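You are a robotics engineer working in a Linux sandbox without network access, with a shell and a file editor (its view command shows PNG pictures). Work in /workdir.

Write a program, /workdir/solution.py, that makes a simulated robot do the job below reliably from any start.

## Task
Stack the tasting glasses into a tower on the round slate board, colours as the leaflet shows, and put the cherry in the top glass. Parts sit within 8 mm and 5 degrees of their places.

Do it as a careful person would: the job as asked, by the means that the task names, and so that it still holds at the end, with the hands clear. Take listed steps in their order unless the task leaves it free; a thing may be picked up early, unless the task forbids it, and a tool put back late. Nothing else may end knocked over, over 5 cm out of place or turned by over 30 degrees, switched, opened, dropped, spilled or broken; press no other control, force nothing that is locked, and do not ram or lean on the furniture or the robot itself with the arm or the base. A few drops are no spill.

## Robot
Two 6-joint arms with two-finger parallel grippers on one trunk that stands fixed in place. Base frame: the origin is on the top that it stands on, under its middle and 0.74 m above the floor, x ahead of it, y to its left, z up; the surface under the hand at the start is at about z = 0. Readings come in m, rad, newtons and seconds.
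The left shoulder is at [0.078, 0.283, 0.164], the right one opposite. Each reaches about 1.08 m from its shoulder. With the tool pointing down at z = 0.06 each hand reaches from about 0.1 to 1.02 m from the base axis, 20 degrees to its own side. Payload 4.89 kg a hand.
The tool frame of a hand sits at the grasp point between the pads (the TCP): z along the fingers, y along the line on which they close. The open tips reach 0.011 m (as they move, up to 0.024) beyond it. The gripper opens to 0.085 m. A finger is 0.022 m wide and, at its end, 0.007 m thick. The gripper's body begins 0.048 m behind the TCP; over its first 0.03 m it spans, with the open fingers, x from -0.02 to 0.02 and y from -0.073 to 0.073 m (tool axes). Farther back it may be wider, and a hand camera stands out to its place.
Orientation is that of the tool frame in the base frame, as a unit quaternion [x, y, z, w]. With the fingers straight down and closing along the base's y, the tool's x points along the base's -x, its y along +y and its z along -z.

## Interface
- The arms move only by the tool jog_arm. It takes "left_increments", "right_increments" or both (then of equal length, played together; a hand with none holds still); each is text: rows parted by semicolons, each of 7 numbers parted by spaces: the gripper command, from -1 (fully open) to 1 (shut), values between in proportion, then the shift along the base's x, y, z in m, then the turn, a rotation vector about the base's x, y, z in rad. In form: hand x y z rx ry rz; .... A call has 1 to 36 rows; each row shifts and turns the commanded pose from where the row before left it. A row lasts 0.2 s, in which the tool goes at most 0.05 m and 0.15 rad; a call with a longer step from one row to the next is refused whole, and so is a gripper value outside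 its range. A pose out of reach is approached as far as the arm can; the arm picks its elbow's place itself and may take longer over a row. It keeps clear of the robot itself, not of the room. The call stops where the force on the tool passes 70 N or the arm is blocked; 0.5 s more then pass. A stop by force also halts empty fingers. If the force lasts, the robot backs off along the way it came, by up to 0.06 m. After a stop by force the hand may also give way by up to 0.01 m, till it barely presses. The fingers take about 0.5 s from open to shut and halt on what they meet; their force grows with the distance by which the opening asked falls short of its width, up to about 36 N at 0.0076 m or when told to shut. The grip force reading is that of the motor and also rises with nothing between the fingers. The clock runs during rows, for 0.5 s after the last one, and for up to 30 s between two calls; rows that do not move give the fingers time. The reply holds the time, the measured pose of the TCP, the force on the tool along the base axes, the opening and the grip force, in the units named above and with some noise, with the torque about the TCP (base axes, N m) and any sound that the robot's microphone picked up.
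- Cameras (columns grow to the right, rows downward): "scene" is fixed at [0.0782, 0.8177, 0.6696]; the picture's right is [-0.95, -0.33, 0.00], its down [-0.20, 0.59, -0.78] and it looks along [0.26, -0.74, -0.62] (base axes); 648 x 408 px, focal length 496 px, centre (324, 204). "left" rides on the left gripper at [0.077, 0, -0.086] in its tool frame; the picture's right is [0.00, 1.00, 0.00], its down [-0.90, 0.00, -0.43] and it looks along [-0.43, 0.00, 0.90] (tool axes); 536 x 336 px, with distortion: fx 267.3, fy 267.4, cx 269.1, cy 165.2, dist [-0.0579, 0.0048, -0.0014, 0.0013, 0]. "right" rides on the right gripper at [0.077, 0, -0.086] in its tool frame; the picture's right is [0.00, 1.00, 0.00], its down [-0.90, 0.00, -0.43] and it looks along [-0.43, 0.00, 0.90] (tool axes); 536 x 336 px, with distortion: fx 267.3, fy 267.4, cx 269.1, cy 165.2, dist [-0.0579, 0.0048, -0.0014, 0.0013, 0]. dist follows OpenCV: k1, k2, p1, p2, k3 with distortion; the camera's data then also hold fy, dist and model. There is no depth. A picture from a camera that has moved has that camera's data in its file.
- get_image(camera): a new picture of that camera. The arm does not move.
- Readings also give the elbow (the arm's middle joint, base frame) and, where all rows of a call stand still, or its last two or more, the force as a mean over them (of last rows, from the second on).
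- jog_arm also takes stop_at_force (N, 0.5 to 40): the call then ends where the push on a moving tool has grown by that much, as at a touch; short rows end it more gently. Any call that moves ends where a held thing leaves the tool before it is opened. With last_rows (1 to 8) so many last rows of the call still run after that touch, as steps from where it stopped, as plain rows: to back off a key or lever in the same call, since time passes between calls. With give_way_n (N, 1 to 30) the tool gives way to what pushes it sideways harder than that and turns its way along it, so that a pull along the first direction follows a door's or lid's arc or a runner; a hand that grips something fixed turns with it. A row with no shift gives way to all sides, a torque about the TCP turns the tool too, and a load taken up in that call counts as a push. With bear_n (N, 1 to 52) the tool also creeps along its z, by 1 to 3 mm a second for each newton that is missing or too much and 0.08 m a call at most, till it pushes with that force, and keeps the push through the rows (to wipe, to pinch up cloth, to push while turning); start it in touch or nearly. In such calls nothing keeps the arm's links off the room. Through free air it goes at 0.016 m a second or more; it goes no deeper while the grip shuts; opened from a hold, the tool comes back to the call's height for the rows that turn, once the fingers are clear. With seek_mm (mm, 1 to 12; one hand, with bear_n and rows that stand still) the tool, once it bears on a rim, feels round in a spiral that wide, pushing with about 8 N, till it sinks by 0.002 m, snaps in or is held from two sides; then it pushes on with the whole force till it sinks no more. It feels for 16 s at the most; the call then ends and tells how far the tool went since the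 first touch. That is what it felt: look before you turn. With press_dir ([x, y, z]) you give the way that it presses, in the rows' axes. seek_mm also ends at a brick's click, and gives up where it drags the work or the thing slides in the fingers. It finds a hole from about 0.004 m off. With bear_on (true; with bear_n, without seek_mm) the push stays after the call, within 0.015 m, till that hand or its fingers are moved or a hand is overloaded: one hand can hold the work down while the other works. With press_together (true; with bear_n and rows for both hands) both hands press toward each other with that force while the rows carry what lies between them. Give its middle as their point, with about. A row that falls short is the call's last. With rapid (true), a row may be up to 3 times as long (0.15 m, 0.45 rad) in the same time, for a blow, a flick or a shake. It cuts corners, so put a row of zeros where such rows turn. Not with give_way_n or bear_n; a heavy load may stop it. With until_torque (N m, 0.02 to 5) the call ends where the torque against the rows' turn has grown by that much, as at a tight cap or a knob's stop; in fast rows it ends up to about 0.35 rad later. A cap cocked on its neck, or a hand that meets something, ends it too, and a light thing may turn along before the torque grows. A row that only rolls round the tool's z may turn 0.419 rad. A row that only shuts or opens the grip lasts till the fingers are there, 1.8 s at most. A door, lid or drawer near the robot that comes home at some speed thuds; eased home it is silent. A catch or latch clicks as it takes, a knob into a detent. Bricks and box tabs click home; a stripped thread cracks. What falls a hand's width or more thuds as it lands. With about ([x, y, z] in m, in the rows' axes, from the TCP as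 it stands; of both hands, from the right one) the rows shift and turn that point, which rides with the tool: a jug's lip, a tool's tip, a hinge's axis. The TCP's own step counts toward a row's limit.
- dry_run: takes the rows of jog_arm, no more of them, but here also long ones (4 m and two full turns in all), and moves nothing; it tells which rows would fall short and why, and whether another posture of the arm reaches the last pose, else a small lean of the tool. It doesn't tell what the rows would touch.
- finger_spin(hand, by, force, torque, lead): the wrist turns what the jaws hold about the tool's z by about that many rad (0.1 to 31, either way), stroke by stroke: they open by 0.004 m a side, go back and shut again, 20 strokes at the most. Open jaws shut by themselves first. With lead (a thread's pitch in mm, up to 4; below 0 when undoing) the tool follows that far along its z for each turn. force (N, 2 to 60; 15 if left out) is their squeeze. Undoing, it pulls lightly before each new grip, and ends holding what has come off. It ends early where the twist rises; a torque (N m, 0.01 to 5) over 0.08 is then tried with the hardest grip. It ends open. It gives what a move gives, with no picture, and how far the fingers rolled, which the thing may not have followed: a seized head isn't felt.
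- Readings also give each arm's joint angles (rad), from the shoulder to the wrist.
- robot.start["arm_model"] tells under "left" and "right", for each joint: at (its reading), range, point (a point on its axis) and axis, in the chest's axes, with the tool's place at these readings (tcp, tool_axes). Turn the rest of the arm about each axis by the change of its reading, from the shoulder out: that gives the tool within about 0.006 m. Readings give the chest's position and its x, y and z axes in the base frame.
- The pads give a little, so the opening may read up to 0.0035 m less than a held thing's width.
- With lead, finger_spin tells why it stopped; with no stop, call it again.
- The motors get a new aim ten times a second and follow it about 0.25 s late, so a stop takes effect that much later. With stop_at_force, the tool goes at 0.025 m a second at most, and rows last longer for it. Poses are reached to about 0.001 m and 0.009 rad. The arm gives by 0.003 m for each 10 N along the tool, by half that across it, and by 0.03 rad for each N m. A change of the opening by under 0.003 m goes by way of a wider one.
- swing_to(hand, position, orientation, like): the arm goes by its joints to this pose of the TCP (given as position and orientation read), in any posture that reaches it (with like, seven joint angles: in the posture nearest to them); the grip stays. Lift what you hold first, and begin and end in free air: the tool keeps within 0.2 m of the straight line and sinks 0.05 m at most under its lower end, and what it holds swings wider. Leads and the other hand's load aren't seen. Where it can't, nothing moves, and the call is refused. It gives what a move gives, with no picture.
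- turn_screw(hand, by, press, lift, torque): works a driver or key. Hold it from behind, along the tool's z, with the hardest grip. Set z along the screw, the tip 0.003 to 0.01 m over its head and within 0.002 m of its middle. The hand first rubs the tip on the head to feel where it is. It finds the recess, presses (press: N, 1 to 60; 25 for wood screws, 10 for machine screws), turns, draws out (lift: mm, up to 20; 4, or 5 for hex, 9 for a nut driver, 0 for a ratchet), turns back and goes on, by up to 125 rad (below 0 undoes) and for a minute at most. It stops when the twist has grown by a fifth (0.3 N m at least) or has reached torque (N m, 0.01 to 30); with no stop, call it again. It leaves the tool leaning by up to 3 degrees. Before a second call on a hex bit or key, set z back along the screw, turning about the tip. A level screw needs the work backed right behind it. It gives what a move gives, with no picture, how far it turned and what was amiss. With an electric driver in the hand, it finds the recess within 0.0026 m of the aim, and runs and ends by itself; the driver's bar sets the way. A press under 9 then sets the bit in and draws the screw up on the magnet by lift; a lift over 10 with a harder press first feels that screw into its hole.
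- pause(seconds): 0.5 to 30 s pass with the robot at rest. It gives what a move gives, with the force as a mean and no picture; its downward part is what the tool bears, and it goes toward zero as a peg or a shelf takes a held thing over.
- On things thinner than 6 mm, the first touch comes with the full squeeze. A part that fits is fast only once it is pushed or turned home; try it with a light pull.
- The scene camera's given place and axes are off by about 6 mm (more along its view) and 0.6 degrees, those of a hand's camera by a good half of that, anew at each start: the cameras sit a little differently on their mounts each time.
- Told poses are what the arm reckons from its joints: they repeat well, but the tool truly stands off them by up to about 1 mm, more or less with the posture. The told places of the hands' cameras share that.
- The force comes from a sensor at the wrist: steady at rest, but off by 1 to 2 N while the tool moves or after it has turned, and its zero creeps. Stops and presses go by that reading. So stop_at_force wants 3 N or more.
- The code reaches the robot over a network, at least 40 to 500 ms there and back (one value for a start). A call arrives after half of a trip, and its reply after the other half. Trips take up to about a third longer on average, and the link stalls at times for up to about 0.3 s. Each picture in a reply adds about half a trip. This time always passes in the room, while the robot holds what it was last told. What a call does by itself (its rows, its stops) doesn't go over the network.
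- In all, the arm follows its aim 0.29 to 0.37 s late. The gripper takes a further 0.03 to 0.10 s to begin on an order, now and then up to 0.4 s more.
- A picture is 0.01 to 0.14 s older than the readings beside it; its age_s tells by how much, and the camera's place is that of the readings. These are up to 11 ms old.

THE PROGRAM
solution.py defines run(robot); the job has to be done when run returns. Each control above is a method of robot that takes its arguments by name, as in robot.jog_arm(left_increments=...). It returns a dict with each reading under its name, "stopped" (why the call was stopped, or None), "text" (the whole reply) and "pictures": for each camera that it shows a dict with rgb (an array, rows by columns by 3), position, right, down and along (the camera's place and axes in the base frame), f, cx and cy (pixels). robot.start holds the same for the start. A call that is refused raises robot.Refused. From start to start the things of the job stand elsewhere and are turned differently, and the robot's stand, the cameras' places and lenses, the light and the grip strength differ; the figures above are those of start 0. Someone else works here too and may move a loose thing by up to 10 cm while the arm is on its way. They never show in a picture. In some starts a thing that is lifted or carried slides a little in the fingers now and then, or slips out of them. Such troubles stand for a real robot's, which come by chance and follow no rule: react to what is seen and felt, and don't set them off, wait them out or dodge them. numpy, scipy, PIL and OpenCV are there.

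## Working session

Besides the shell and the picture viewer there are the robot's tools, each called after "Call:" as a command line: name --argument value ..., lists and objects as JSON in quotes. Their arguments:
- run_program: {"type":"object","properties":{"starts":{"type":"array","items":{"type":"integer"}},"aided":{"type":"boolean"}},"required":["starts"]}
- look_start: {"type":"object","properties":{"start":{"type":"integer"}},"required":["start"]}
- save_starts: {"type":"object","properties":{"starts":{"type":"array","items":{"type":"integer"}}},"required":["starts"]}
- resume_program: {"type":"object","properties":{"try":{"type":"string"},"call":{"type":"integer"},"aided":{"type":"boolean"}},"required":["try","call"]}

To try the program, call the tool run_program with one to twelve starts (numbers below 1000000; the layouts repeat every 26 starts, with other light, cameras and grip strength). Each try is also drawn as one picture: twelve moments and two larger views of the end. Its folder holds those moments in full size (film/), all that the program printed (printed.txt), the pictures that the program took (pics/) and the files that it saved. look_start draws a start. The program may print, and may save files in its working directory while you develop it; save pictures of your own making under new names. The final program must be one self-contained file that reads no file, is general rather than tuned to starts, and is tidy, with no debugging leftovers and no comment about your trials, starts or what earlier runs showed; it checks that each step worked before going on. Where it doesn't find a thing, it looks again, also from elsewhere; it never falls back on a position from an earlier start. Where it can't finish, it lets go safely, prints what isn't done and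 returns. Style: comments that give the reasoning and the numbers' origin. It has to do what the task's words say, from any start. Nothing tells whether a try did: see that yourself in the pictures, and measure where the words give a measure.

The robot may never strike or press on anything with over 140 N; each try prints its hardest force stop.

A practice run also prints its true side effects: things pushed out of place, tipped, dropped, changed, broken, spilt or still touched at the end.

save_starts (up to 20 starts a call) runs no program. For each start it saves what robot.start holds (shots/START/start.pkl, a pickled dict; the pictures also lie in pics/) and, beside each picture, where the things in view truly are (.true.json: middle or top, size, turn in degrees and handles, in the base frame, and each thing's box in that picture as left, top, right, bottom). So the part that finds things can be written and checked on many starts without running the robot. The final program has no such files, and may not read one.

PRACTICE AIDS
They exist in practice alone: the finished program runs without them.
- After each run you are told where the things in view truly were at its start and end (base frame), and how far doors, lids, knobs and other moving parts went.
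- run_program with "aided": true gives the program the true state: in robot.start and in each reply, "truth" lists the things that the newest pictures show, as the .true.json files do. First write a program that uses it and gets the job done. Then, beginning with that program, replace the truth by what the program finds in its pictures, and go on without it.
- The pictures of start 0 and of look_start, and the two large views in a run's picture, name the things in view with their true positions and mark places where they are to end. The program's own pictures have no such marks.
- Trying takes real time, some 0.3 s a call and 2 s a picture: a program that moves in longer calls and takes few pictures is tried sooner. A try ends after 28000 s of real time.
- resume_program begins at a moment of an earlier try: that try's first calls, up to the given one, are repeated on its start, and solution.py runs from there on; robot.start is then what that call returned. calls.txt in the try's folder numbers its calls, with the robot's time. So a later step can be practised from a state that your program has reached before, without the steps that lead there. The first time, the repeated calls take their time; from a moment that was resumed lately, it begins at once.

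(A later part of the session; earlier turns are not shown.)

```bash
cd /workdir && cat src/30_vision.py
```

```text
# ---------------------------------------------------------------------------
# Seeing
#
# All shapes are known, so a thing is found by laying its outline over the
# pictures and moving it until it runs along their edges.
# ---------------------------------------------------------------------------

SURE = 0.45     # true outlines agree with the edges by 0.6 to 0.9, chance ones by under 0.4


def blur(image, sigma):
    return cv2.GaussianBlur(image, (0, 0), sigma)


def sample(image, pixels):
    """The image's values at (..., 2) pixel places; 0 outside it."""
    flat = pixels.reshape(-1, 2).astype(np.float32)
    padded = np.pad(flat, ((0, -len(flat) % 1024), (0, 0))).reshape(-1, 1024, 2)    # remap wants short rows
    values = cv2.remap(image, padded, None, cv2.INTER_LINEAR)
    return values.reshape(-1, *image.shape[2:])[:len(flat)].reshape(pixels.shape[:-1] + image.shape[2:])


def grid(*axes):
    """All combinations of the values, one to a row."""
    return np.stack(np.meshgrid(*axes, indexing="ij"), -1).reshape(-1, len(axes))


def spread(reach, step):
    return np.arange(-np.ceil(reach / step), np.ceil(reach / step) + 1) * step


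def climb(score, start, step, rounds):
    """Refine a guess on ever finer grids around it. Returns the values and their score."""
    best, moves = np.array(start, float), grid(*[[0, -1, 1]] * len(start)) * step
    for _ in range(rounds):
        for _ in range(4):
            scores = score(best + moves)
            best = best + moves[scores.argmax()]
            if scores.argmax() == 0:
                break
        moves = moves / 2
    return best, scores.max()


class View:
    """One picture of a hand camera, with the maps that the fitting reads."""

    def __init__(self, picture, arm, robot_parts):
        self.picture, self.arm, self.robot_parts = picture, arm, robot_parts
        self.pose = arm.pose.copy()
        self.focal = np.array([picture["f"], picture.get("fy", picture["f"])])
        self.centre = np.array([picture["cx"], picture["cy"]])
        self.lens = np.array(picture.get("dist", np.zeros(5)), float)
        self.size = picture["rgb"].shape[:2]
        # Ratios of the colour channels don't change in a shadow. The table is warmer than
        # even a clear glass, by about 0.1 in log(red / blue). The 8 quietens the dark parts.
        red, green, blue = np.log(blur(picture["rgb"].astype(np.float32), 0.8) + 8).transpose(2, 0, 1)
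        self.light = (red + green + blue) / 3
        self.tint = np.dstack([red - blue, green - (red + blue) / 2])
        self.lines = cv2.morphologyEx(self.light, cv2.MORPH_TOPHAT, np.ones((9, 9), np.uint8))
        self.edge_maps = {}
        self.aim()

    def aim(self):
        """Place the camera by the arm's present idea of its mount, and mask the robot."""
        told = np.array([self.picture[key] for key in ("right", "down", "along")]).T
        self.position, self.axes = self.mounted(self.arm.mount)
        coarse = grid(np.arange(0.5, self.size[0], 2), np.arange(0.5, self.size[1], 2))[:, ::-1]
        rays = unit(self.rays(coarse) @ self.axes.T).astype(np.float32)
        offsets = (self.robot_parts.centres - self.position).astype(np.float32)
        tangent = (offsets ** 2).sum(1) - (self.robot_parts.radii + 0.002) ** 2
        shown = (tangent > 0.035 ** 2) & (offsets @ told[:, 2] > 0)     # not the camera's own housing
        hidden = (rays @ offsets[shown].T > np.sqrt(tangent[shown]).astype(np.float32)).any(1)
        self.free = self.enlarged(~hidden)
        ground = self.position + rays * (self.position[2] / np.maximum(-rays[:, 2:], 1e-3))
        self.over_table = self.enlarged((np.abs(ground[:, 0] - 0.3) < 0.38) & (np.abs(ground[:, 1]) < 0.65))
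        self.stain_map = None

    def mounted(self, mount):
        """The camera's place and axes if it sits off its mount by this shift and turn."""
        told = np.array([self.picture[key] for key in ("right", "down", "along")]).T
        return self.picture["position"] + told @ mount[:3], told @ Rotation.from_rotvec(mount[3:]).as_matrix()

    def enlarged(self, coarse):
        image = coarse.reshape((self.size[0] + 1) // 2, -1).astype(np.float32)
        return cv2.resize(image, self.size[::-1])

    def rays(self, pixels):
        """The directions of pixels, in the camera's axes."""
        ideal = cv2.undistortPoints(((pixels - self.centre) / self.focal)[:, None], np.eye(3), self.lens)
        return np.c_[ideal[:, 0], np.ones(len(pixels))]

    def project(self, points):
        local = ((points - self.position) @ self.axes).astype(np.float32)
        depth = np.maximum(local[..., 2], 1e-3)
        # The lens model only holds a little beyond the picture's border.
        x, y = np.clip(local[..., 0] / depth, -1.6, 1.6), np.clip(local[..., 1] / depth, -1.2, 1.2)
        k1, k2, p1, p2, k3 = self.lens.tolist()
        r2 = x * x + y * y
        gain = 1 + r2 * (k1 + r2 * (k2 + r2 * k3)) + 2 * p1 * y + 2 * p2 * x
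        return np.stack([x * gain + p2 * r2, y * gain + p1 * r2], -1) * self.focal + self.centre

    def edges(self, width):
        """Edge directions as doubled angles, smeared over about `width` pixels. A faint edge
        counts as much as a strong one, once it stands out from the grain."""
        if not self.edge_maps:
            channels = np.dstack([self.light, 2.5 * blur(self.tint, 0.8)])
            gx, gy = (cv2.Sobel(channels, cv2.CV_32F, *order) / 8 for order in ((1, 0), (0, 1)))
            power = (gx * gx + gy * gy).sum(2)
            floor = 3 * np.median(power) + 0.01 ** 2
            self.edge_maps[0] = (np.dstack([(gy * gy - gx * gx).sum(2), -2 * (gx * gy).sum(2)])
                                 / (power + floor)[..., None])
        width = int(min(width, 6))
        if width not in self.edge_maps:
            self.edge_maps[width] = blur(self.edge_maps[0], width) * np.float32(np.hypot(1, width / 2))
        return self.edge_maps[width]

    def silhouette(self, solids, grow=0):
        mask = np.zeros(self.size, np.uint8)
        for solid in solids:
            corners = solid.corners()
            corners = corners[(corners - self.position) @ self.axes[:, 2] > 0.01]
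            if len(corners) > 2:
                cv2.fillConvexPoly(mask, cv2.convexHull(self.project(corners).round().astype(np.int32)), 1)
        return cv2.dilate(mask, np.ones((2 * grow + 1,) * 2, np.uint8))

    def window(self, place, table, ignore=None):
        """The part of the picture through which a thing at this place can show."""
        def hides(thing):
            rise = thing.middle[2] - place[2]
            nearer = apart(thing.middle, self.position) < apart(place, self.position)
            return thing is not ignore and thing.kind == "glass" and (rise > 0.045 or (rise > -0.045 and nearer))
        screens = [thing for thing in table.things if hides(thing)]
        if table.leaflet is not None and table.leaflet.distance(np.linspace(place, self.position, 20)).min() < 0.02:
            screens.append(table.leaflet)
        return self.free * (1 - self.silhouette(screens, 2))

    def stains(self, table):
        """0 where the picture shows bare table or slate, up to 1 where it shows something else."""
        if self.stain_map is None:
            tint = blur(self.tint, 1.2)
            slate = self.silhouette([table.board], 2)
            bare = self.free * self.over_table * (1 - slate) * (1 - self.silhouette([table.leaflet], 4)) > 0.9
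            self.table_tint = np.median(tint[bare] if bare.any() else tint.reshape(-1, 2), axis=0)
            # The lamps differ in colour, so the table's tint drifts slowly across the picture.
            local = self.table_tint
            for limit in (0.09, 0.04):
                weight = (bare & (np.linalg.norm(tint - local, axis=2) < limit)).astype(np.float32)[..., None]
                small = cv2.resize(np.dstack([(tint - self.table_tint) * weight, weight]), None,
                                   fx=0.25, fy=0.25, interpolation=cv2.INTER_AREA)
                smooth = cv2.resize(blur(small, 2.5 / self.position[2]), self.size[::-1])
                local = self.table_tint + smooth[..., :2] / (smooth[..., 2:] + 1e-3)
            self.stain_map = np.clip((np.linalg.norm(tint - local, axis=2) - 0.025) / 0.03, 0, 1)
            # On the dark slate things show as brighter or tinted; the thin rings are left out.
            slate = cv2.erode(slate, np.ones((13, 13), np.uint8)) > 0, slate > 0
            self.stain_map[slate[1]] = 0
            if (self.free * slate[0]).sum() > 500:
                light = self.light - self.lines
                shown = slate[0] & (self.free > 0.9)
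                dark = shown & (light <= np.percentile(light[shown], 40))
                odd = np.maximum((light - np.median(light[dark])) / 0.45,
                                 np.linalg.norm(tint - np.median(tint[dark], axis=0), axis=2) / 0.2)
                self.stain_map[slate[0]] = np.clip(2 * odd - 1.5, 0, 1)[slate[0]]
        return self.stain_map

    def agreement(self, points, steps, window, tolerance=0.0):
        """How well short strokes (..., stroke, 3) lie on edges, give or take `tolerance` metres.
        Returns the sum of the agreement and the share in sight, both per length of all strokes."""
        pixels = self.project(points)
        stroke = self.project(points + 0.1 * steps) - pixels
        length = np.linalg.norm(stroke, axis=-1) + 1e-9
        x, y = stroke[..., 0] / length, stroke[..., 1] / length
        distance = np.linalg.norm(points.reshape(-1, 3)[::7].mean(0) - self.position)
        edge = sample(self.edges(tolerance * self.focal[0] / distance), pixels)
        weight = sample(window, pixels) * length / length.sum(-1, keepdims=True)
        return (weight * (edge[..., 0] * (x * x - y * y) + edge[..., 1] * 2 * x * y)).sum(-1), weight.sum(-1)


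def outline(kind, middles, axes, eye):
    """The visible edges of a round thing as strokes (places and steps), for many guesses at once."""
    foot, top, height = SHAPES[kind]
    sight = eye - middles + 1e-7
    if kind == "cherry":        # a ball shows as a disc that faces the eye
        axes, foot, top, height = unit(sight + [1e-5, 0, 0]), 0.0, 0.97 * top, 1e-6
    along = (sight * axes).sum(1, keepdims=True)
    near = sight - along * axes
    across = np.linalg.norm(near, axis=1, keepdims=True)
    near = (near / across)[:, None]
    side = np.cross(axes[:, None], near)
    # The wall faces the eye up to this angle on either side of its nearest line.
    limit = np.arccos(np.clip(((foot + top) / 2 + (top - foot) * along / height) / across, -1, 1))[..., None]
    angle = np.linspace(-np.pi, np.pi, 36, endpoint=False)[:, None] + np.pi / 36
    radial = near * np.cos(angle) + side * np.sin(angle)
    around = (side * np.cos(angle) - near * np.sin(angle)) * 2 * np.pi / 36
    middles, axes, along = middles[:, None], axes[:, None], along[..., None]
    points, steps = [], []
    for radius, end in ((top, 1), (foot, -1)):
        points.append(middles + end * axes * height / 2 + radius * radial)
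        steps.append(radius * around * ((end * along > height / 2) | (np.abs(angle) < limit)))
    if kind == "glass" and np.linalg.norm(sight.mean(0)) < 0.22:
        # From this near the rim shows as two edges on the side toward the eye.
        points.append(middles + axes * height / 2 + (top - WALL) * radial)
        steps.append(top * around * ((along > height / 2) & (np.abs(angle) < 1.2)))
    for sign in (-1, 1):
        radial = near * np.cos(limit) + sign * side * np.sin(limit)
        slant = axes * height + radial * (top - foot)
        points.append(middles + radial * (foot + top) / 2 + slant * np.linspace(-0.45, 0.45, 10)[:, None])
        steps.append(np.repeat(slant / 10 * (np.sin(limit) > 1e-3), 10, axis=1))
    return np.concatenate(points, 1), np.concatenate(steps, 1)


class Evidence:
    """What some pictures say about a thing near one place."""

    def __init__(self, views, place, table, ignore=None):
        self.table, self.sources = table, []
        probes = place + grid(*[[-0.02, 0, 0.02]] * 3)
        for view in views:
            if sample(view.free, view.project(probes)).mean() > 0.15:
                self.sources.append((view, view.window(place, table, ignore)))

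    def match(self, kind, middles, axes, tolerance=0.0):
        """For each guess, the mean agreement of its outline with the edges (-1 to 1),
        and how many whole outlines' worth of it is in sight."""
        total, seen = np.zeros((2, len(middles)))
        for view, window in self.sources:
            agreement, share = view.agreement(*outline(kind, middles, axes, view.position), window, tolerance)
            total, seen = total + agreement, seen + share
        return total / (seen + 0.15), seen      # a sliver of an outline proves little

    def fit(self, kind, posed, guesses, step, stiffness=0.0):
        """The thing that fits best. `posed` turns rows of free values into middles and axes;
        `stiffness` is the score that a value has to earn for each unit that it leaves zero."""
        def score(values, tolerance=0.0):
            return self.match(kind, *posed(values), tolerance)[0] - (np.abs(values) * stiffness).sum(1)
        coarse, results = score(guesses, 0.6 * step[0]), []
        for _ in range(3):      # the three best separate guesses
            guess = guesses[coarse.argmax()]
            coarse[(np.abs(guesses - guess) < 1.5 * np.array(step)).all(1)] = -1
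            results.append(climb(score, guess, np.array(step) / 2, 3))
        values, _ = max(results, key=lambda result: result[1])
        middles, axes = posed(values[None])
        thing = Thing(kind, middles[0], axes[0])
        (thing.score,), (thing.seen,) = self.match(kind, middles, axes)
        return thing

    def standing(self, kind, place, reach, upright=True, z=None):
        """A thing that stands on one end within `reach` of a place."""
        def posed(values):
            height = self.table.ground(values) + SHAPES[kind][2] / 2 if z is None else np.full(len(values), z)
            return np.c_[values, height], np.tile(UP if upright else -UP, (len(values), 1))
        step = 0.004 if reach > 0.015 else 0.002
        return self.fit(kind, posed, place[:2] + grid(*[spread(reach, step)] * 2), [step, step])

    def lying(self, place, reach):
        """A glass on its side."""
        def posed(values):
            return (np.c_[values[:, :2], self.table.ground(values) + LYING_HEIGHT],
                    level(values[:, 2]) * np.cos(TAPER) + UP * np.sin(TAPER))
        guesses = np.r_[place[:2], 0] + grid(spread(reach, 0.006), spread(reach, 0.006), np.arange(18) * np.pi / 9)
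        return self.fit("glass", posed, guesses, [0.006, 0.006, np.pi / 9])

    def held(self, pose, load):
        """The glass in the fingers, which may have slid down or swung between the pads."""
        tool = tool_axes(pose)
        middle, axis, ahead = pose[:3] + tool @ load.middle, tool @ load.axis, level(pose[3])

        def posed(values):
            axes = Rotation.from_rotvec(values[:, 3:] * tool[:, 1]).apply(axis)
            rims = middle + axis * GLASS_HEIGHT / 2 + values[:, :3] @ [ahead, tool[:, 1], UP]
            return rims - axes * GLASS_HEIGHT / 2, axes
        guesses = grid(spread(0.006, 0.002), [-0.001, 0.001], np.arange(-0.034, 0.007, 0.002), spread(0.14, 0.07))
        return self.fit("glass", posed, guesses, [0.002, 0.002, 0.002, 0.07], stiffness=[5, 0, 1, 0.5])

    def describe(self, thing):
        """Give the thing its colour, and its contrast: how much more stained it is inside than around."""
        stains, tints = {0.4: [], 0.75: [], 1.35: []}, [np.zeros((1, 2))]
        for view, window in self.sources:
            centre = view.project(thing.middle)
            hull = cv2.convexHull(view.project(thing.corners()).astype(np.float32))[:, 0]
            for scale, found in stains.items():
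                pixels = centre + (hull - centre) * scale * (0.85 if thing.kind == "cherry" else 1)
                pixels = pixels[sample(window, pixels) > 0.9]
                if len(pixels):
                    found += list(sample(view.stains(self.table), pixels))
                    if scale < 1:
                        tints.append(sample(view.tint, pixels) - view.table_tint)
        thing.fill = np.mean(stains[0.4] + stains[0.75] or [0])
        thing.contrast = thing.fill - np.mean(stains[1.35] or [1])
        thing.tints = np.vstack(tints)
        thing.colour = COLOURS[np.argmax(colour_shares(thing.tints) * [1, 0.45, 1, 1])]
        return thing


def colour_shares(tints):
    """Which share of the tints, taken against a neutral ground, has each of the COLOURS.
    Coloured glass lies well beyond these limits, clear glass under a blue lamp within them."""
    warm, green = tints.T
    is_green, is_red = green > 0.2, (green < -0.25) & (warm > 0)
    is_blue = (warm < -0.65) & ~is_green
    return np.mean([is_blue, ~(is_blue | is_green | is_red), is_green, is_red], axis=1)


def ring_points(x, y, turn, radius=RING_RADIUS):
    """Points on the six rings of a board: (ring, point, 3)."""
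    return Board(x, y, turn).rings()[:, None] + radius * level(np.arange(32) * np.pi / 16)


def fit_board(views, near, reach, table):
    """The board whose rings lie best on thin bright lines, and how well they do (0 to 1)."""
    windows = [view.window(np.r_[near[:2], -1.0], table) for view in views]

    def score(values, width):
        points = np.array([ring_points(*row)[:, ::2].reshape(-1, 3) for row in values])
        total, seen = 0, 8
        for view, window, lines in zip(views, windows, maps[width]):
            pixels = view.project(points)
            weight = sample(window, pixels)
            total, seen = total + (weight * sample(lines, pixels)).sum(1), seen + weight.sum(1)
        return total / seen
    maps = {width: [blur(np.minimum(view.lines / 0.6, 1), width) for view in views] for width in (1, 2.5)}
    guesses = np.r_[near[:2], 0] + grid(spread(reach, 0.004), spread(reach, 0.004), np.arange(30) * np.pi / 45)
    guess = guesses[score(guesses, 2.5).argmax()]
    values, quality = climb(lambda v: score(v, 1), guess, [0.002, 0.002, 0.03], 4)
    return Board(*values), quality


def plan_view(views, maps, windows, z, cell):
    """Maps laid on the level z and averaged. Returns the cells' places, the mean, and the count of views."""
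    xs, ys = np.arange(*TABLE_X, cell), np.arange(*TABLE_Y, cell)
    places = grid(xs, ys, [z]).reshape(len(xs), len(ys), 3)
    total, count = np.zeros((2, len(xs), len(ys)), np.float32)
    for view, image, window in zip(views, maps, windows):
        pixels = view.project(places)
        weight = sample(window, pixels)
        total, count = total + weight * sample(image, pixels), count + weight
    return places, total / np.maximum(count, 1e-3), count


def find_board(views, table):
    """The slate is the one large patch that is dark from every side."""
    darks = [(view.light - view.lines < np.percentile(view.light, 75) - 0.6).astype(np.float32) for view in views]
    places, dark, count = plan_view(views, darks, [view.free for view in views], BOARD_TOP, 0.005)
    radius = np.hypot(*np.mgrid[-28:29, -28:29]) * 0.005
    disc, collar = radius < BOARD_RADIUS, (radius > BOARD_RADIUS) & (radius < 0.14)
    response = cv2.filter2D(np.where(count > 0.5, dark - 0.5, 0), -1, disc / disc.sum() - collar / collar.sum())
    board, quality = fit_board(views, places.reshape(-1, 3)[response.argmax()], 0.012, table)
    return board if quality > 0.3 else None


def calibrate(views, board, table):
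    """Find how the hand cameras truly sit, from pictures of the rings taken from several sides.
    Returns the board's exact place, or None if the pictures don't agree on one."""
    sightings = []
    for view in views:
        seen, quality = fit_board([view], board.middle, 0.016, table)
        if quality < 0.3:
            return None
        # Across each ring, the middle of the bright line is found to a fraction of a pixel.
        cuts = view.project(np.array([ring_points(*seen.middle[:2], seen.turn, RING_RADIUS + offset)
                                      for offset in spread(0.0035, 0.00025)]))
        bright = np.exp(sample(view.light, cuts))
        weight = np.maximum(bright - (bright.max(0) + bright.min(0)) / 2, 1e-6)[..., None]
        good = (sample(view.free, cuts).min(0) > 0.99) & (bright.max(0) > 1.5 * np.maximum(bright[0], bright[-1]))
        ring = apart(seen.rings()[:, None], board.rings()).argmin(1)[np.nonzero(good)[0]]
        if len(ring) < 40:
            return None
        sightings.append((view, view.rays(((weight * cuts).sum(0) / weight.sum(0))[good]), ring))
    arms = list(dict.fromkeys(view.arm for view in views))

    def misses(values):
        rings, mounts, result = Board(*values[:3]).rings(), values[3:].reshape(-1, 6), []
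        for view, rays, ring in sightings:
            position, axes = view.mounted(mounts[arms.index(view.arm)])
            rays = rays @ axes.T
            result.append(apart(position + rays * (BOARD_TOP - position[2]) / rays[:, 2:], rings[ring]) - RING_RADIUS)
        # The mounts are good to some 3 mm and 0.3 degrees; that settles what the pictures leave open.
        return np.concatenate(result + [(mounts * np.repeat([0.3, 0.15], 3)).ravel()])
    start = np.r_[board.middle[:2], board.turn, np.zeros(6 * len(arms))]
    solved = least_squares(misses, start, loss="soft_l1", f_scale=0.001, x_scale=0.01)
    if np.percentile(np.abs(solved.fun), 90) > 0.001:
        return None
    for arm, mount in zip(arms, solved.x[3:].reshape(-1, 6)):
        arm.mount = mount
    return Board(*solved.x[:3])


def find_leaflet(views):
    """Fit the sheet's border and the frame of its eight panels. It faces the robot from the far side."""
    page, run = Leaflet(0, 0, 0), np.linspace(0.04, 0.96, 12)
    across = [page.point(run, 0 * run + down) for down in (0, 1, 1)]    # the lower edge shows best
    downward = [page.point(0 * run + side, run) for side in (0, 1)]
    points = np.vstack(across + downward)
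    steps = 0.03 * np.repeat([page.right] * len(across) + [page.rise] * len(downward), len(run), axis=0)
    inward = unit(np.cross(steps, np.cross(page.right, page.rise)))
    inward *= np.sign(((page.point(0.5, 0.5) - points) * inward).sum(1))[:, None]
    # Paper is colder than the table and brighter than the wall.
    papers = []
    for view in views:
        bright = (view.light > np.percentile(view.light, 50)) & (view.free * view.over_table > 0.9)
        warm = blur(view.tint[..., 0], 1.5)
        cold = np.percentile(warm[bright] if bright.any() else warm, 65) - warm
        papers.append((np.clip((cold - 0.04) / 0.04, 0, 1)
                       * (view.light > np.percentile(view.light, 75) - 0.4)).astype(np.float32))

    def score(values, band, with_edges):
        turn = Rotation.from_rotvec(values[:, 2:] * UP).as_matrix().transpose(0, 2, 1)
        placed = points @ turn + (values * [1, 1, 0])[:, None]
        total, seen = 0, 0.5
        for view, paper in zip(views, papers):
            inside, outside = (view.project(placed + sign * band * inward @ turn) for sign in (1, -1))
            weight = sample(view.free, inside) * sample(view.free, outside)
            total = total + (weight * (sample(paper, inside) - sample(paper, outside))).mean(1)
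            seen = seen + weight.mean(1)
            if with_edges:
                total = total + view.agreement(placed, steps @ turn, view.free, 0.002)[0]
        return total / seen
    guesses = grid(np.arange(0.35, 0.62, 0.02), spread(0.5, 0.025), spread(0.4, 0.1))
    guesses = guesses[np.argsort(-score(guesses, 0.015, False))[:5]]
    guesses = [climb(lambda v: score(v, 0.008, False), guess, [0.01, 0.01, 0.04], 2)[0] for guess in guesses]
    values, quality = max((climb(lambda v: score(v, 0.004, True), guess, [0.003, 0.003, 0.012], 2)
                           for guess in guesses), key=lambda result: result[1])
    leaflet = Leaflet(*values)
    leaflet.score = quality
    return leaflet if quality > 0.4 else None


def read_colours(view, leaflet):
    """The colours of steps 2 to 5, from the small glass in the top right corner of each panel.
    None if they can't be told."""
    patch = grid(spread(0.012, 0.002), spread(0.025, 0.005))
    paper = view.project(leaflet.point(*grid(np.linspace(0.1, 0.9, 20), np.linspace(0.1, 0.9, 20)).T))
    paper = paper[sample(view.free, paper) > 0.9]
    shares = []
    for corner in STEP_ICONS:
        pixels = view.project(leaflet.point(*(corner + patch).T))
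        if sample(view.free, pixels).mean() < 0.7:
            return None
        tints = sample(view.tint, pixels) - np.median(sample(view.tint, paper), axis=0)
        shares.append(colour_shares(tints) * [1, 0.45, 1, 1])
    colours = [COLOURS[i] for i in np.argmax(shares, axis=1)]
    return colours if len(set(colours)) == len(colours) else None


def find_sides(views, table):
    """The table's right and left edge: where the bare top ends."""
    windows = [view.free * (1 - view.silhouette([table.leaflet], 3)) for view in views]
    places, stain, count = plan_view(views, [view.stains(table) for view in views], windows, 0.0, 0.005)
    share = ((count > 0.5) & (stain < 0.4)).sum(0) / np.maximum((count > 0.5).sum(0), 1)
    strips, _ = ndimage.label(ndimage.binary_closing(share > 0.35, iterations=2))
    ys = places[0, strips == np.bincount(strips)[1:].argmax() + 1, 1] if strips.any() else TABLE_Y
    return ys[0], ys[-1]


def identify(views, place, table):
    """What lies or stands at a place, or None."""
    evidence, options = Evidence(views, place, table), []
    for fit in (lambda: evidence.standing("glass", place, 0.024),
                lambda: evidence.standing("cherry", place, 0.02),
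                lambda: evidence.standing("dish", place, 0.032),
                lambda: evidence.standing("glass", place, 0.024, upright=False),
                lambda: evidence.lying(place, 0.018)):
        thing = evidence.describe(fit())
        wrong_colour = thing.colour != {"cherry": "red", "dish": "clear"}.get(thing.kind, thing.colour)
        if not wrong_colour and thing.fill > 0.6 and thing.contrast > 0.3 and thing.score > SURE:
            options.append(thing)
            if thing.score > 0.62 and thing.contrast > 0.7 and thing.seen > 0.9:
                break       # beyond doubt
    return max(options, key=lambda thing: thing.score + 0.3 * thing.contrast, default=None)


def find_things(views, table, near=None, reach=0.0):
    """Add to the table whatever the pictures show that isn't known yet, anywhere or near one place."""
    found, tried = [], []
    for _ in range(30):
        windows = [view.free * (1 - view.silhouette([table.leaflet, *table.things], 3)) for view in views]
        places, stain, count = plan_view(views, [view.stains(table) for view in views], windows, 0.02, 0.004)
        solid = np.float32((count > 0.5) & (stain > 0.7))     # a stain that is there from every side
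        response = blur(solid, 2.0) * table.holds(places, 0.02) * (1 + 0.05 * np.minimum(count, 3))
        if near is not None:
            response[apart(places, near) > reach] = 0
        for place in tried:
            response[apart(places, place) < 0.03] = 0
        if response.max() < 0.25:
            break
        patches, _ = ndimage.label(response > 0.9 * response.max())
        peak = places.reshape(-1, 3)[response.argmax()]
        tried.append(places[(patches == patches.flat[response.argmax()]) & (apart(places, peak) < 0.04)].mean(0))
        thing = identify(views, tried[-1], table)
        if thing is not None and all(known.distance(thing.middle) > 0.008 or known.kind == "dish" != thing.kind
                                     for known in table.things):
            table.things.append(thing)
            found.append(thing)
    return found
```

```bash
cd /workdir && cat src/40_plan.py src/45_look.py src/50_hand.py
```

```text
# ---------------------------------------------------------------------------
# Finding ways
# ---------------------------------------------------------------------------

YAWS = np.arange(24) * np.pi / 12
TRAVEL_HEIGHT = 0.13    # of the TCP: a held glass then clears the standing ones by 2 cm
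PARK_HEIGHT = 0.38      # well above the leaflet, the tallest thing on the table


class Mover(Body):
    """Moves the arms between the known things without touching any."""

    def __init__(self, robot, table):
        super().__init__(robot)
        self.table = table

    def surroundings(self, arm, ignore=None):
        """What is in this arm's way however the other one stands."""
        return [self.fixtures, self.other(arm).column] + [s for s in self.table.solids() if s is not ignore]

    def obstacles(self, arm, ignore=None):
        return self.surroundings(arm, ignore) + [self.other(arm).body()]

    def hazard(self, waypoints):
        """How bad a fall along this way would be: worse from higher up, and near other things."""
        points = trace(waypoints * [1, 1, 1, 0, 0], 0.02)[:, :3]
        weight = 12 * (points[:, 2] - TRAVEL_HEIGHT)
        for thing in self.table.things:
            weight += 2 * np.clip(1 - apart(points, thing.middle) / 0.1, 0, 1)
        return 0.02 * weight.sum()

    def route(self, arm, goal):
        """Waypoints of the best free way to the goal: up, across (perhaps round one corner), down."""
        start, goal = arm.unwound(arm.pose), arm.unwound(goal)
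        corners = [(start[:2] + goal[:2]) / 2, start[:2], goal[:2]]
        corners += list(goal[:2] + 0.13 * level(YAWS[::3])[:, :2])
        corners += [arm.base[:2] + reach * level(arm.side * angle)[:2]
                    for reach in (0.27, 0.42) for angle in (-1.2, -0.8, -0.4, 0.0, 0.4)]
        ways = [] if arm.load else [(0.0, np.array([start, goal]))]
        lowest = min(start[2], goal[2])
        for height in [lowest] + [h for h in (0.16, 0.21, 0.27, 0.34, 0.42) if h > lowest + 0.01]:
            first, second = max(start[2], height), max(goal[2], height)
            for corner in corners:
                before, after = apart(start, corner), apart(corner, goal)
                # The hand turns evenly along the way, or else on only one of the two legs.
                for extra, share in ((0, before / max(before + after, 1e-9)), (0.15, 0), (0.15, 1)):
                    via = np.r_[corner, 0, start[3:] + share * (goal[3:] - start[3:])]
                    way = np.array([start, at_height(start, first), at_height(via, first),
                                    at_height(via, second), at_height(goal, second), goal])
                    if not extra:
                        cost = np.linalg.norm(np.diff(way[:, :3], axis=0), axis=1).sum()
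                        cost += self.hazard(way) if arm.load else 0
                    ways.append((cost + extra, way))
        obstacles = self.obstacles(arm)
        here, there = arm.room([start, goal], obstacles, arm.width, arm.load)
        if there < -0.002:
            return None
        refusals = 0
        for _, way in sorted(ways, key=lambda w: w[0]):
            poses = trace(way, 0.015)
            # Away from its ends a way keeps 5 mm more; out of a tight spot it just may not get tighter.
            need = np.minimum(np.minimum(here - 0.001 + 0.1 * apart(poses, start),
                                         there - 0.001 + 0.1 * apart(poses, goal)), 0.005 + 0.001 * refusals)
            if all((arm.room(poses[part], obstacles, arm.width, arm.load) >= need[part]).all()
                   for part in (slice(None, None, 6), slice(None))):
                way = straightened(way)[1:]
                if self.accepts(arm, way):
                    return way
                refusals += 1
                if refusals == 6:
                    break
        return None

    def go(self, arm, goal):
        way = self.route(arm, goal)
        if way is None:
            raise Trouble(f"no free way for the {arm.name} arm")
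        self.go_along(arm, way, CAREFUL if arm.load else BRISK)

    def go_along(self, arm, waypoints, step, **options):
        stopped = self.follow(arm, waypoints, step, **options)
        self.feel_load(arm)
        if stopped:
            raise Trouble(f"the {arm.name} arm was stopped: {stopped}")
        if np.linalg.norm(arm.pose[:3] - waypoints[-1][:3]) > 0.005:
            raise Trouble(f"the {arm.name} arm fell short of its goal")

    @staticmethod
    def feel_load(arm):
        """Fingers that have lost their load close to the opening that was asked."""
        if arm.load is not None and arm.width < arm.asked + 0.002:
            kind, arm.load = arm.load.kind, None
            raise Trouble(f"the {kind} is not in the {arm.name} hand")

    def rests(self, arm):
        """Poses in which an arm is out of the way, turned more or less to its own side."""
        poses = []
        for reach in (0.42, 0.3):
            for angle in (0.6, 0.25, 1.0, 1.4, 1.8, -0.1):
                heading = arm.side * angle
                point = arm.base + reach * level(heading) + arm.offset * level(heading - arm.side * np.pi / 2)
                poses.append(at_height(pose_at(point, heading), PARK_HEIGHT))
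        return poses

    def rest_for(self, arm, poses):
        """A rest for the other arm that leaves this one room at all these poses, or None."""
        other = self.other(arm)
        rests = sorted(self.rests(other), key=lambda rest: apart(rest, other.pose) > 0.01)
        rests = [rest for rest in rests if other.room(rest, self.surroundings(other), FULLY_OPEN)[0] > 0]
        rooms = [min(arm.room(poses, [other.body(rest)], FULLY_OPEN, alone=False).min(), 0.018) for rest in rests]
        return rests[np.argmax(rooms)] if rests and max(rooms) > 0 else None

    def make_way(self, arm, rest):
        """Send the other arm to its rest; if this one blocks that, it steps aside first."""
        other = self.other(arm)
        if np.linalg.norm(other.pose[:3] - rest[:3]) < 0.01:
            return
        if self.route(other, rest) is None:
            aside = self.rest_for(other, [rest, other.pose])
            if aside is not None:
                self.go(arm, aside)
        self.go(other, rest)


def straightened(way):
    """The way without waypoints that repeat or lie on a straight leg."""
    kept = [way[0]]
    for point, following in zip(way[1:-1], way[2:]):
        detour = (np.linalg.norm(point - kept[-1]) + np.linalg.norm(following - point)
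                  - np.linalg.norm(following - kept[-1]))
        if detour > 1e-5:
            kept.append(point)
    return np.array(kept + [way[-1]])


# ---------------------------------------------------------------------------
# Choosing where to look from
# ---------------------------------------------------------------------------

def viewpoints(aims, distance, yaws, tilts):
    """Poses that put an aim a little above the picture's middle, clear of the fingers."""
    poses = np.array([pose_at(*choice) for choice in itertools.product(aims, yaws, tilts)])
    slant = poses[:, 4:] + CAMERA_PITCH - 0.12
    sight = level(poses[:, 3]) * np.sin(slant) - UP * np.cos(slant)
    return shifted(poses, -distance * sight - tool_axes(poses) @ CAMERA_IN_TOOL)


class Eyes:
    """Takes pictures with the hand cameras."""

    def __init__(self, mover):
        self.mover, self.table = mover, mover.table

    def snap(self, arm):
        picture = self.mover.robot.get_image(camera=arm.name)["pictures"][arm.name]
        return View(picture, arm, sum((each.body() + each.column for each in self.mover.arms), MAST))

    def sees(self, arm, poses, points):
        """The camera's place for each pose, and which of the points it would show."""
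        other, axes = self.mover.other(arm), tool_axes(poses + [0, 0, 0, 0, CAMERA_PITCH])
        cameras = poses[:, :3] + tool_axes(poses) @ CAMERA_IN_TOOL
        fixed = MAST + arm.column + other.column + other.body(self.mover.rests(other)[0])
        _, upper, fore, _ = arm.posture(poses)
        own, shown = upper + fore, []
        for camera, turn, centres in zip(cameras, axes, own.centres):
            rays = unit(points - camera)
            up, right, depth = (rays @ turn).T
            # Within the picture, and above or between the fingers.
            framed = (np.abs(right) < 0.9 * depth) & (np.abs(up) < 0.52 * depth)
            framed &= (up > -0.08 * depth) | (np.abs(right) < 0.25 * depth)
            offsets = np.vstack([centres, fixed.centres]) - camera
            tangent = np.sqrt(np.abs((offsets ** 2).sum(1) - (np.r_[own.radii, fixed.radii] + 0.01) ** 2))
            nearer = tangent < np.linalg.norm(points - camera, axis=1)[:, None]
            shown.append(framed & ~((rays @ offsets.T > tangent) & nearer).any(1))
        return cameras, np.array(shown)

    def stations(self, poses, points, arms):
        """The (arm, pose, camera's place, points shown) that are free to go to."""
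        stations = []
        for arm in arms or self.mover.arms:
            free = poses[arm.room(poses, self.mover.surroundings(arm), FULLY_OPEN) > 0.01]
            free = free[free[:, 2] > TRAVEL_HEIGHT - 0.015]
            if len(free):
                stations += [(arm, *rest) for rest in zip(arm.unwound(free), *self.sees(arm, free, points))]
        return stations

    def visit(self, arm, pose):
        """A picture from that pose, or None if the arm can't get there."""
        rest = self.mover.rest_for(arm, [pose])
        if rest is None:
            return None
        try:
            self.mover.make_way(arm, rest)
            arm.asked = FULLY_OPEN
            self.mover.go(arm, pose)
        except Trouble:
            return None
        return self.snap(arm)

    def look_at(self, points, distance, yaws, tilts, arms=None):
        """One picture that shows most of the points, in a list; empty if there is no such place."""
        points = np.atleast_2d(points)

        def cost(station):
            arm, pose, _, shown = station
            return apart(pose, arm.pose) + 0.02 * abs(pose[3] - arm.unwound(arm.pose)[3]) - 5 * shown.mean()
        stations = self.stations(viewpoints([points.mean(0)], distance, yaws, tilts), points, arms)
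        for arm, pose, _, shown in sorted(stations, key=cost)[:4]:
            view = self.visit(arm, pose) if shown.mean() > 0.6 else None
            if view is not None:
                return [view]
        return []

    def circle(self, points, distances, tilts, variant=0, arms=None):
        """Pictures of the points from all round, one for each distance."""
        sectors = np.roll(YAWS, 10 + 3 * variant).reshape(len(distances), -1)
        return [view for distance, sector in zip(distances, sectors)
                for view in self.look_at(points, distance, sector[:-3], tilts, arms)]

    def survey(self, variant=0, near=None, reach=0.0):
        """Pictures that show each spot of the table twice, or those near one place.
        Each variant looks from other places."""
        spots = grid(np.arange(*TABLE_X, 0.04), np.arange(-0.72, 0.73, 0.04), [0.03])
        spots = spots[self.table.holds(spots, 0.03)]
        if self.table.leaflet is not None:
            spots = spots[self.table.leaflet.distance(spots) > 0.01]
        if near is None:
            # From this far the hand stays above the leaflet, wherever that stands.
            aims, distance, most = grid([0.1, 0.27, 0.45], spread(0.54, 0.18), [0]), 0.47, 14
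            worth = np.where(np.abs(spots[:, 0] - 0.3) < 0.31, 1.0, 0.3)
        else:
            aims, distance, most = near * [1, 1, 0] + grid([-0.06, 0.06], [-0.06, 0.06], [0]), 0.36, 4
            spots = spots[apart(spots, near) < reach]
            worth = 3 - 2.5 * apart(spots, near) / reach
        poses = viewpoints(aims, distance + 0.03 * (variant % 2), YAWS[variant % 3::3], [-0.3])
        stations = [s for s in self.stations(poses, spots, None) if near is not None or s[0].side * s[1][1] > -0.2]
        chosen, count = [], np.zeros(len(spots))
        while stations and len(chosen) < most:
            wanted = worth * np.select([count == 0, count == 1], [1.0, 0.4])
            gains = [wanted @ shown - 2 * apart(pose, arm.base) - 0.5 * abs(pose[3]) for arm, pose, _, shown in stations]
            best = stations[np.argmax(gains)]
            if wanted @ best[3] < 2.5 and len(chosen) >= 2:
                break
            chosen.append(best)
            count += best[3]
            stations = [s for s in stations if apart(s[2], best[2]) > 0.09]
        first = min(self.mover.arms, key=lambda arm: arm.pose[2])
        chosen.sort(key=lambda s: (s[0] is not first, s[1][3]))
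        views = [self.visit(arm, pose) for arm, pose, _, _ in chosen]
        return [view for view in views if view is not None]


# ---------------------------------------------------------------------------
# Taking a thing and putting it down
# ---------------------------------------------------------------------------

# Finger openings: on the way down, gripping (8 mm short of a glass gives the full
# squeeze, 5 mm short of the cherry a milder one), and letting go.
OPENINGS = {"glass": (0.08, 0.04, 0.064), "cherry": (0.045, 0.016, 0.036)}
RIM_ON_PAD = 0.013      # the rim is gripped this far behind the TCP, near the top of the pads


def in_hand(thing, pose):
    tool = tool_axes(pose)
    return Thing(thing.kind, (thing.middle - pose[:3]) @ tool, thing.axis @ tool, thing.colour)


def lowest_tcp(tilt, opening):
    """The height of the TCP over a surface that the finger tips clear by 2.5 mm."""
    return 0.0025 + tip_reach(opening) * np.cos(tilt) + 0.011 * np.abs(np.sin(tilt))


def grasp_pose(thing, yaw, tilt):
    fingers = tool_axes(pose_at(thing.middle, yaw, tilt))[:, 2]
    if thing.kind == "cherry":
        back = (lowest_tcp(tilt, 2 * CHERRY_RADIUS) - CHERRY_HEIGHT / 2) / np.cos(tilt)
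        return pose_at(thing.middle - back * fingers, yaw, tilt)
    if thing.axis[2] > 0.9:
        return pose_at(thing.middle + UP * GLASS_HEIGHT / 2 + RIM_ON_PAD * fingers, yaw, tilt)
    # A glass that is to be turned over is held near its middle, so that it doesn't swing.
    return pose_at(thing.middle + 0.006 * thing.axis * [1, 1, 0] - 0.004 * fingers, yaw, tilt)


def above(pose, lift=0.04):
    return at_height(pose, max(TRAVEL_HEIGHT, pose[2] + lift))


class Hands:
    """Moves one thing at a time. A target is a Thing as it is to end up; a lying one may point any way."""

    def __init__(self, mover, eyes):
        self.mover, self.eyes, self.table = mover, eyes, mover.table
        self.failed = []    # (arm, grasp) that came to nothing; others are preferred afterwards

    def shaft_room(self, arm, poses, opening, ignore):
        """The least room on the way straight down to each pose."""
        obstacles, tops = self.mover.surroundings(arm, ignore), np.array([above(pose) for pose in poses])
        return np.min([arm.room(poses + share * (tops - poses), obstacles, opening) for share in (0, 0.3, 1)], axis=0)

    def put_poses(self, arm, load, target, ignore=None):
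        """The free poses in which the load is at the target, and their costs."""
        if load.kind == "cherry":
            # The fingers can't open inside a glass, so the target is where the cherry would lie
            # on a lid: they stop just over the rim, and it drops in from there.
            poses = np.array([grasp_pose(target, yaw, tilt) for yaw in YAWS for tilt in (0, -0.25, 0.25)])
        else:
            held = np.arctan2(-load.axis[2], -load.axis[0])     # the axis's elevation at tilt 0
            wanted = [np.pi / 2] if target.axis[2] > 0.9 else [TAPER, np.pi - TAPER]
            poses = np.array([pose_at(target.middle, yaw, wrap(rise - held)) for yaw in YAWS for rise in wanted])
            poses = shifted(poses, -tool_axes(poses) @ load.middle)
        poses = poses[np.abs(poses[:, 4]) < 1.25]
        if not len(poses):
            return poses, np.zeros(0)
        room = self.shaft_room(arm, poses, OPENINGS[load.kind][2], ignore)
        cost = 0.4 * np.abs(poses[:, 4]) - 50 * np.minimum(room, 0.012)
        return arm.unwound(poses)[room > 0], cost[room > 0]

    def plans(self, thing, target):
        """All (cost, arm, grasp, put), best first: upright, roomy, near and with little turning."""
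        lying = thing.kind == "glass" and abs(thing.axis[2]) < 0.9
        yaws = bearing(thing.axis) + np.array([0, np.pi]) if lying else YAWS
        plans = []
        for arm, tilt in itertools.product(self.mover.arms, spread(1.05, 0.15) if thing.axis[2] < 0.9
                                           else spread(0.75, 0.25)):
            grasps = arm.unwound([grasp_pose(thing, yaw, tilt) for yaw in yaws])
            rooms = self.shaft_room(arm, grasps, OPENINGS[thing.kind][0], thing)
            puts = None
            for grasp, room in zip(grasps[rooms > 0], rooms[rooms > 0]):
                if puts is None or lying:
                    puts, costs = self.put_poses(arm, in_hand(thing, grasp), target, thing)
                if len(puts):
                    totals = costs + 0.04 * np.abs(puts[:, 3] - grasp[3])
                    cost = (totals.min() + 0.4 * abs(tilt) - 50 * min(room, 0.012) + apart(grasp, arm.base)
                            + 0.03 * abs(grasp[3] - arm.unwound(arm.pose)[3]))
                    cost += sum(0.5 for who, pose in self.failed
                                if who is arm and apart(pose, grasp) < 0.03 and abs(pose[3] - grasp[3]) < 0.7)
                    plans.append((cost, arm, grasp, puts[totals.argmin()]))
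        return sorted(plans, key=lambda plan: plan[0])

    def reach(self, thing, targets):
        """Bring a hand over the thing, so that it can go on to one of the targets.
        Returns the arm, the grasp, the pose for putting down and the target, or None."""
        mover = self.mover
        for target in targets:
            refused = []
            for _, arm, grasp, put in self.plans(thing, target):
                if len(refused) > 12:
                    break
                if any(who is arm and np.abs(pose[3:] - grasp[3:]) @ [1, 3] < 0.6 for who, pose in refused):
                    continue
                refused.append((arm, grasp))
                rest = mover.rest_for(arm, [grasp, above(grasp), put, above(put)])
                if rest is None:
                    continue
                mover.make_way(arm, rest)
                arm.asked = OPENINGS[thing.kind][0]
                for pose in (put, grasp):
                    way = mover.route(arm, above(pose))
                    if way is None or not mover.accepts(arm, [*way, pose]):
                        break
                else:
                    mover.go_along(arm, way, BRISK)
                    return arm, grasp, put, target
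        return None

    def refit(self, view, thing, reach):
        """Update a thing's place from a close picture. Returns how far it was off."""
        evidence = Evidence([view], thing.middle, self.table, thing)
        if abs(thing.axis[2]) < 0.9:
            seen = evidence.lying(thing.middle, reach)
        else:
            seen = evidence.standing(thing.kind, thing.middle, reach, thing.axis[2] > 0, thing.middle[2])
        if seen.score < SURE or seen.axis @ thing.axis < 0.9 or evidence.describe(seen).colour != thing.colour:
            raise Trouble(f"the {thing.colour} {thing.kind} is not where it was")
        off = apart(seen.middle, thing.middle)
        thing.middle, thing.axis = seen.middle, seen.axis
        return off

    def take(self, arm, thing, grasp):
        """From above the thing: look, go down, look again, grip and lift."""
        mover, (wide, tight, _) = self.mover, OPENINGS[thing.kind]
        self.failed.append((arm, grasp))
        view, pointing = self.eyes.snap(arm), bearing(thing.axis)
        self.refit(view, thing, 0.01)
        yaw = grasp[3] + (wrap(bearing(thing.axis) - pointing) if abs(thing.axis[2]) < 0.9 else 0)
        grasp = grasp_pose(thing, yaw, grasp[4])
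        if (find_things([view], self.table, thing.middle, 0.12)
                and self.shaft_room(arm, grasp[None], wide, thing)[0] < 0):
            raise Trouble("something now stands in the hand's way")
        mover.go_along(arm, [at_height(grasp, arm.pose[2] - 0.015), grasp], FEELING, stop_at_force=6)
        if self.refit(self.eyes.snap(arm), thing, 0.008) > 0.002:
            grasp = grasp_pose(thing, yaw, grasp[4])
            mover.go_along(arm, [grasp], FEELING, stop_at_force=6)
        mover.set_fingers(arm, tight, 2)
        arm.load = in_hand(thing, arm.pose)
        arm.load.middle[1] = 0      # the fingers centre it
        self.table.things.remove(thing)
        mover.feel_load(arm)
        if arm.width > 2 * SHAPES[thing.kind][1] + 0.004:
            arm.load = None
            raise Trouble(f"the fingers met something wider than a {thing.kind}")
        self.failed.pop()
        mover.go_along(arm, [above(grasp)], LIFTING)

    def see_load(self, arm):
        """Look how the glass sits in the fingers now. Returns the picture and the glass in the base frame."""
        view = self.eyes.snap(arm)
        glass = Evidence([view], arm.pose[:3] - 0.02 * UP, Table()).held(arm.pose, arm.load)
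        if glass.score < 0.35:
            # A clear glass can be hard to make out; the fingers tell whether it is still there.
            self.mover.go_along(arm, [arm.pose], SLOW)
            tool = tool_axes(arm.pose)
            return view, Thing("glass", arm.pose[:3] + tool @ arm.load.middle, tool @ arm.load.axis)
        glass.colour = arm.load.colour
        arm.load = in_hand(glass, arm.pose)
        arm.load.middle[1] = 0
        return view, glass

    def corrected(self, arm, put, target):
        """The pose for putting down, for the way the glass sits in the fingers now."""
        put = put.copy()
        if target.axis[2] > 0.9:
            lean = wrap(np.pi / 2 - np.arctan2(-arm.load.axis[2], -arm.load.axis[0]) - put[4])
            put[4] += lean if abs(lean) > 0.03 else 0       # less is within the fit's noise
        put[:3] = target.middle - tool_axes(put) @ arm.load.middle
        return put

    def set_down(self, arm, put, target):
        """From above the target: lower the load until it is felt to stand, let go and draw back."""
        mover = self.mover
        if arm.load.kind == "cherry":
            mover.go_along(arm, [put], FEELING, stop_at_force=4)
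        else:
            for _ in range(4):
                put = self.corrected(arm, put, target)
                mover.go_along(arm, [at_height(put, max(arm.pose[2], put[2] + 0.008))], SLOW)
                # At 5 mm/s the arm's lag adds under 2 mm, some 5 N, to the touch.
                touched = (mover.follow(arm, [shifted(put, 0.006 * UP)], 3 * CREEP, stop_at_force=4)
                           or mover.follow(arm, [shifted(put, -0.006 * UP)], CREEP, stop_at_force=3))
                mover.feel_load(arm)
                if touched and arm.pose[2] < put[2] + 0.004:
                    break
                # A touch too early, or none: the glass may have shifted on the way down.
                mover.go_along(arm, [shifted(arm.pose, 0.012 * UP)], SLOW)
                self.see_load(arm)
            else:
                raise Trouble("the glass finds no footing where it should")
        placed = Thing(arm.load.kind, target.middle, target.axis, arm.load.colour)
        if abs(target.axis[2]) < 0.9:
            placed.axis = tool_axes(arm.pose) @ arm.load.axis
        arm.load = None
        mover.set_fingers(arm, OPENINGS[placed.kind][2], 2)
        self.table.things.append(placed)
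        mover.go_along(arm, [above(arm.pose, 0.075)], LIFTING)
        return placed

    def free_spots(self, thing, near, axis=UP):
        """A few targets on the bare table, roomy and near a place."""
        height = SHAPES[thing.kind][2] / 2 if axis[2] > 0.9 else LYING_HEIGHT
        spots = grid(np.arange(0.12, 0.6, 0.02), np.arange(-0.6, 0.61, 0.02), [height])
        solids = [s for s in self.table.solids() if s is not thing] + [MAST]
        room = np.min([solid.distance(spots) for solid in solids]
                      + [apart(spots, arm.base) - 0.22 for arm in self.mover.arms], axis=0)
        cost = np.where((room > 0.045) & self.table.holds(spots, 0.12),
                        apart(spots, near) - 4 * np.minimum(room, 0.08), np.inf)
        targets = []
        while len(targets) < 4 and cost.min() < np.inf:
            targets.append(Thing(thing.kind, spots[cost.argmin()], axis))
            cost[apart(spots, targets[-1].middle) < 0.1] = np.inf
        return targets

    def put_aside(self, arm):
        """Set whatever the hand holds down on a free spot."""
        for target in self.free_spots(arm.load, arm.pose):
            puts, costs = self.put_poses(arm, arm.load, target)
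            if len(puts):
                put = puts[np.argmin(costs + 0.04 * np.abs(puts[:, 3] - arm.unwound(arm.pose)[3]))]
                if self.mover.route(arm, above(put)) is not None:
                    self.mover.go(arm, above(put))
                    return self.set_down(arm, put, target)
        raise Trouble("no place to set the load down")
```

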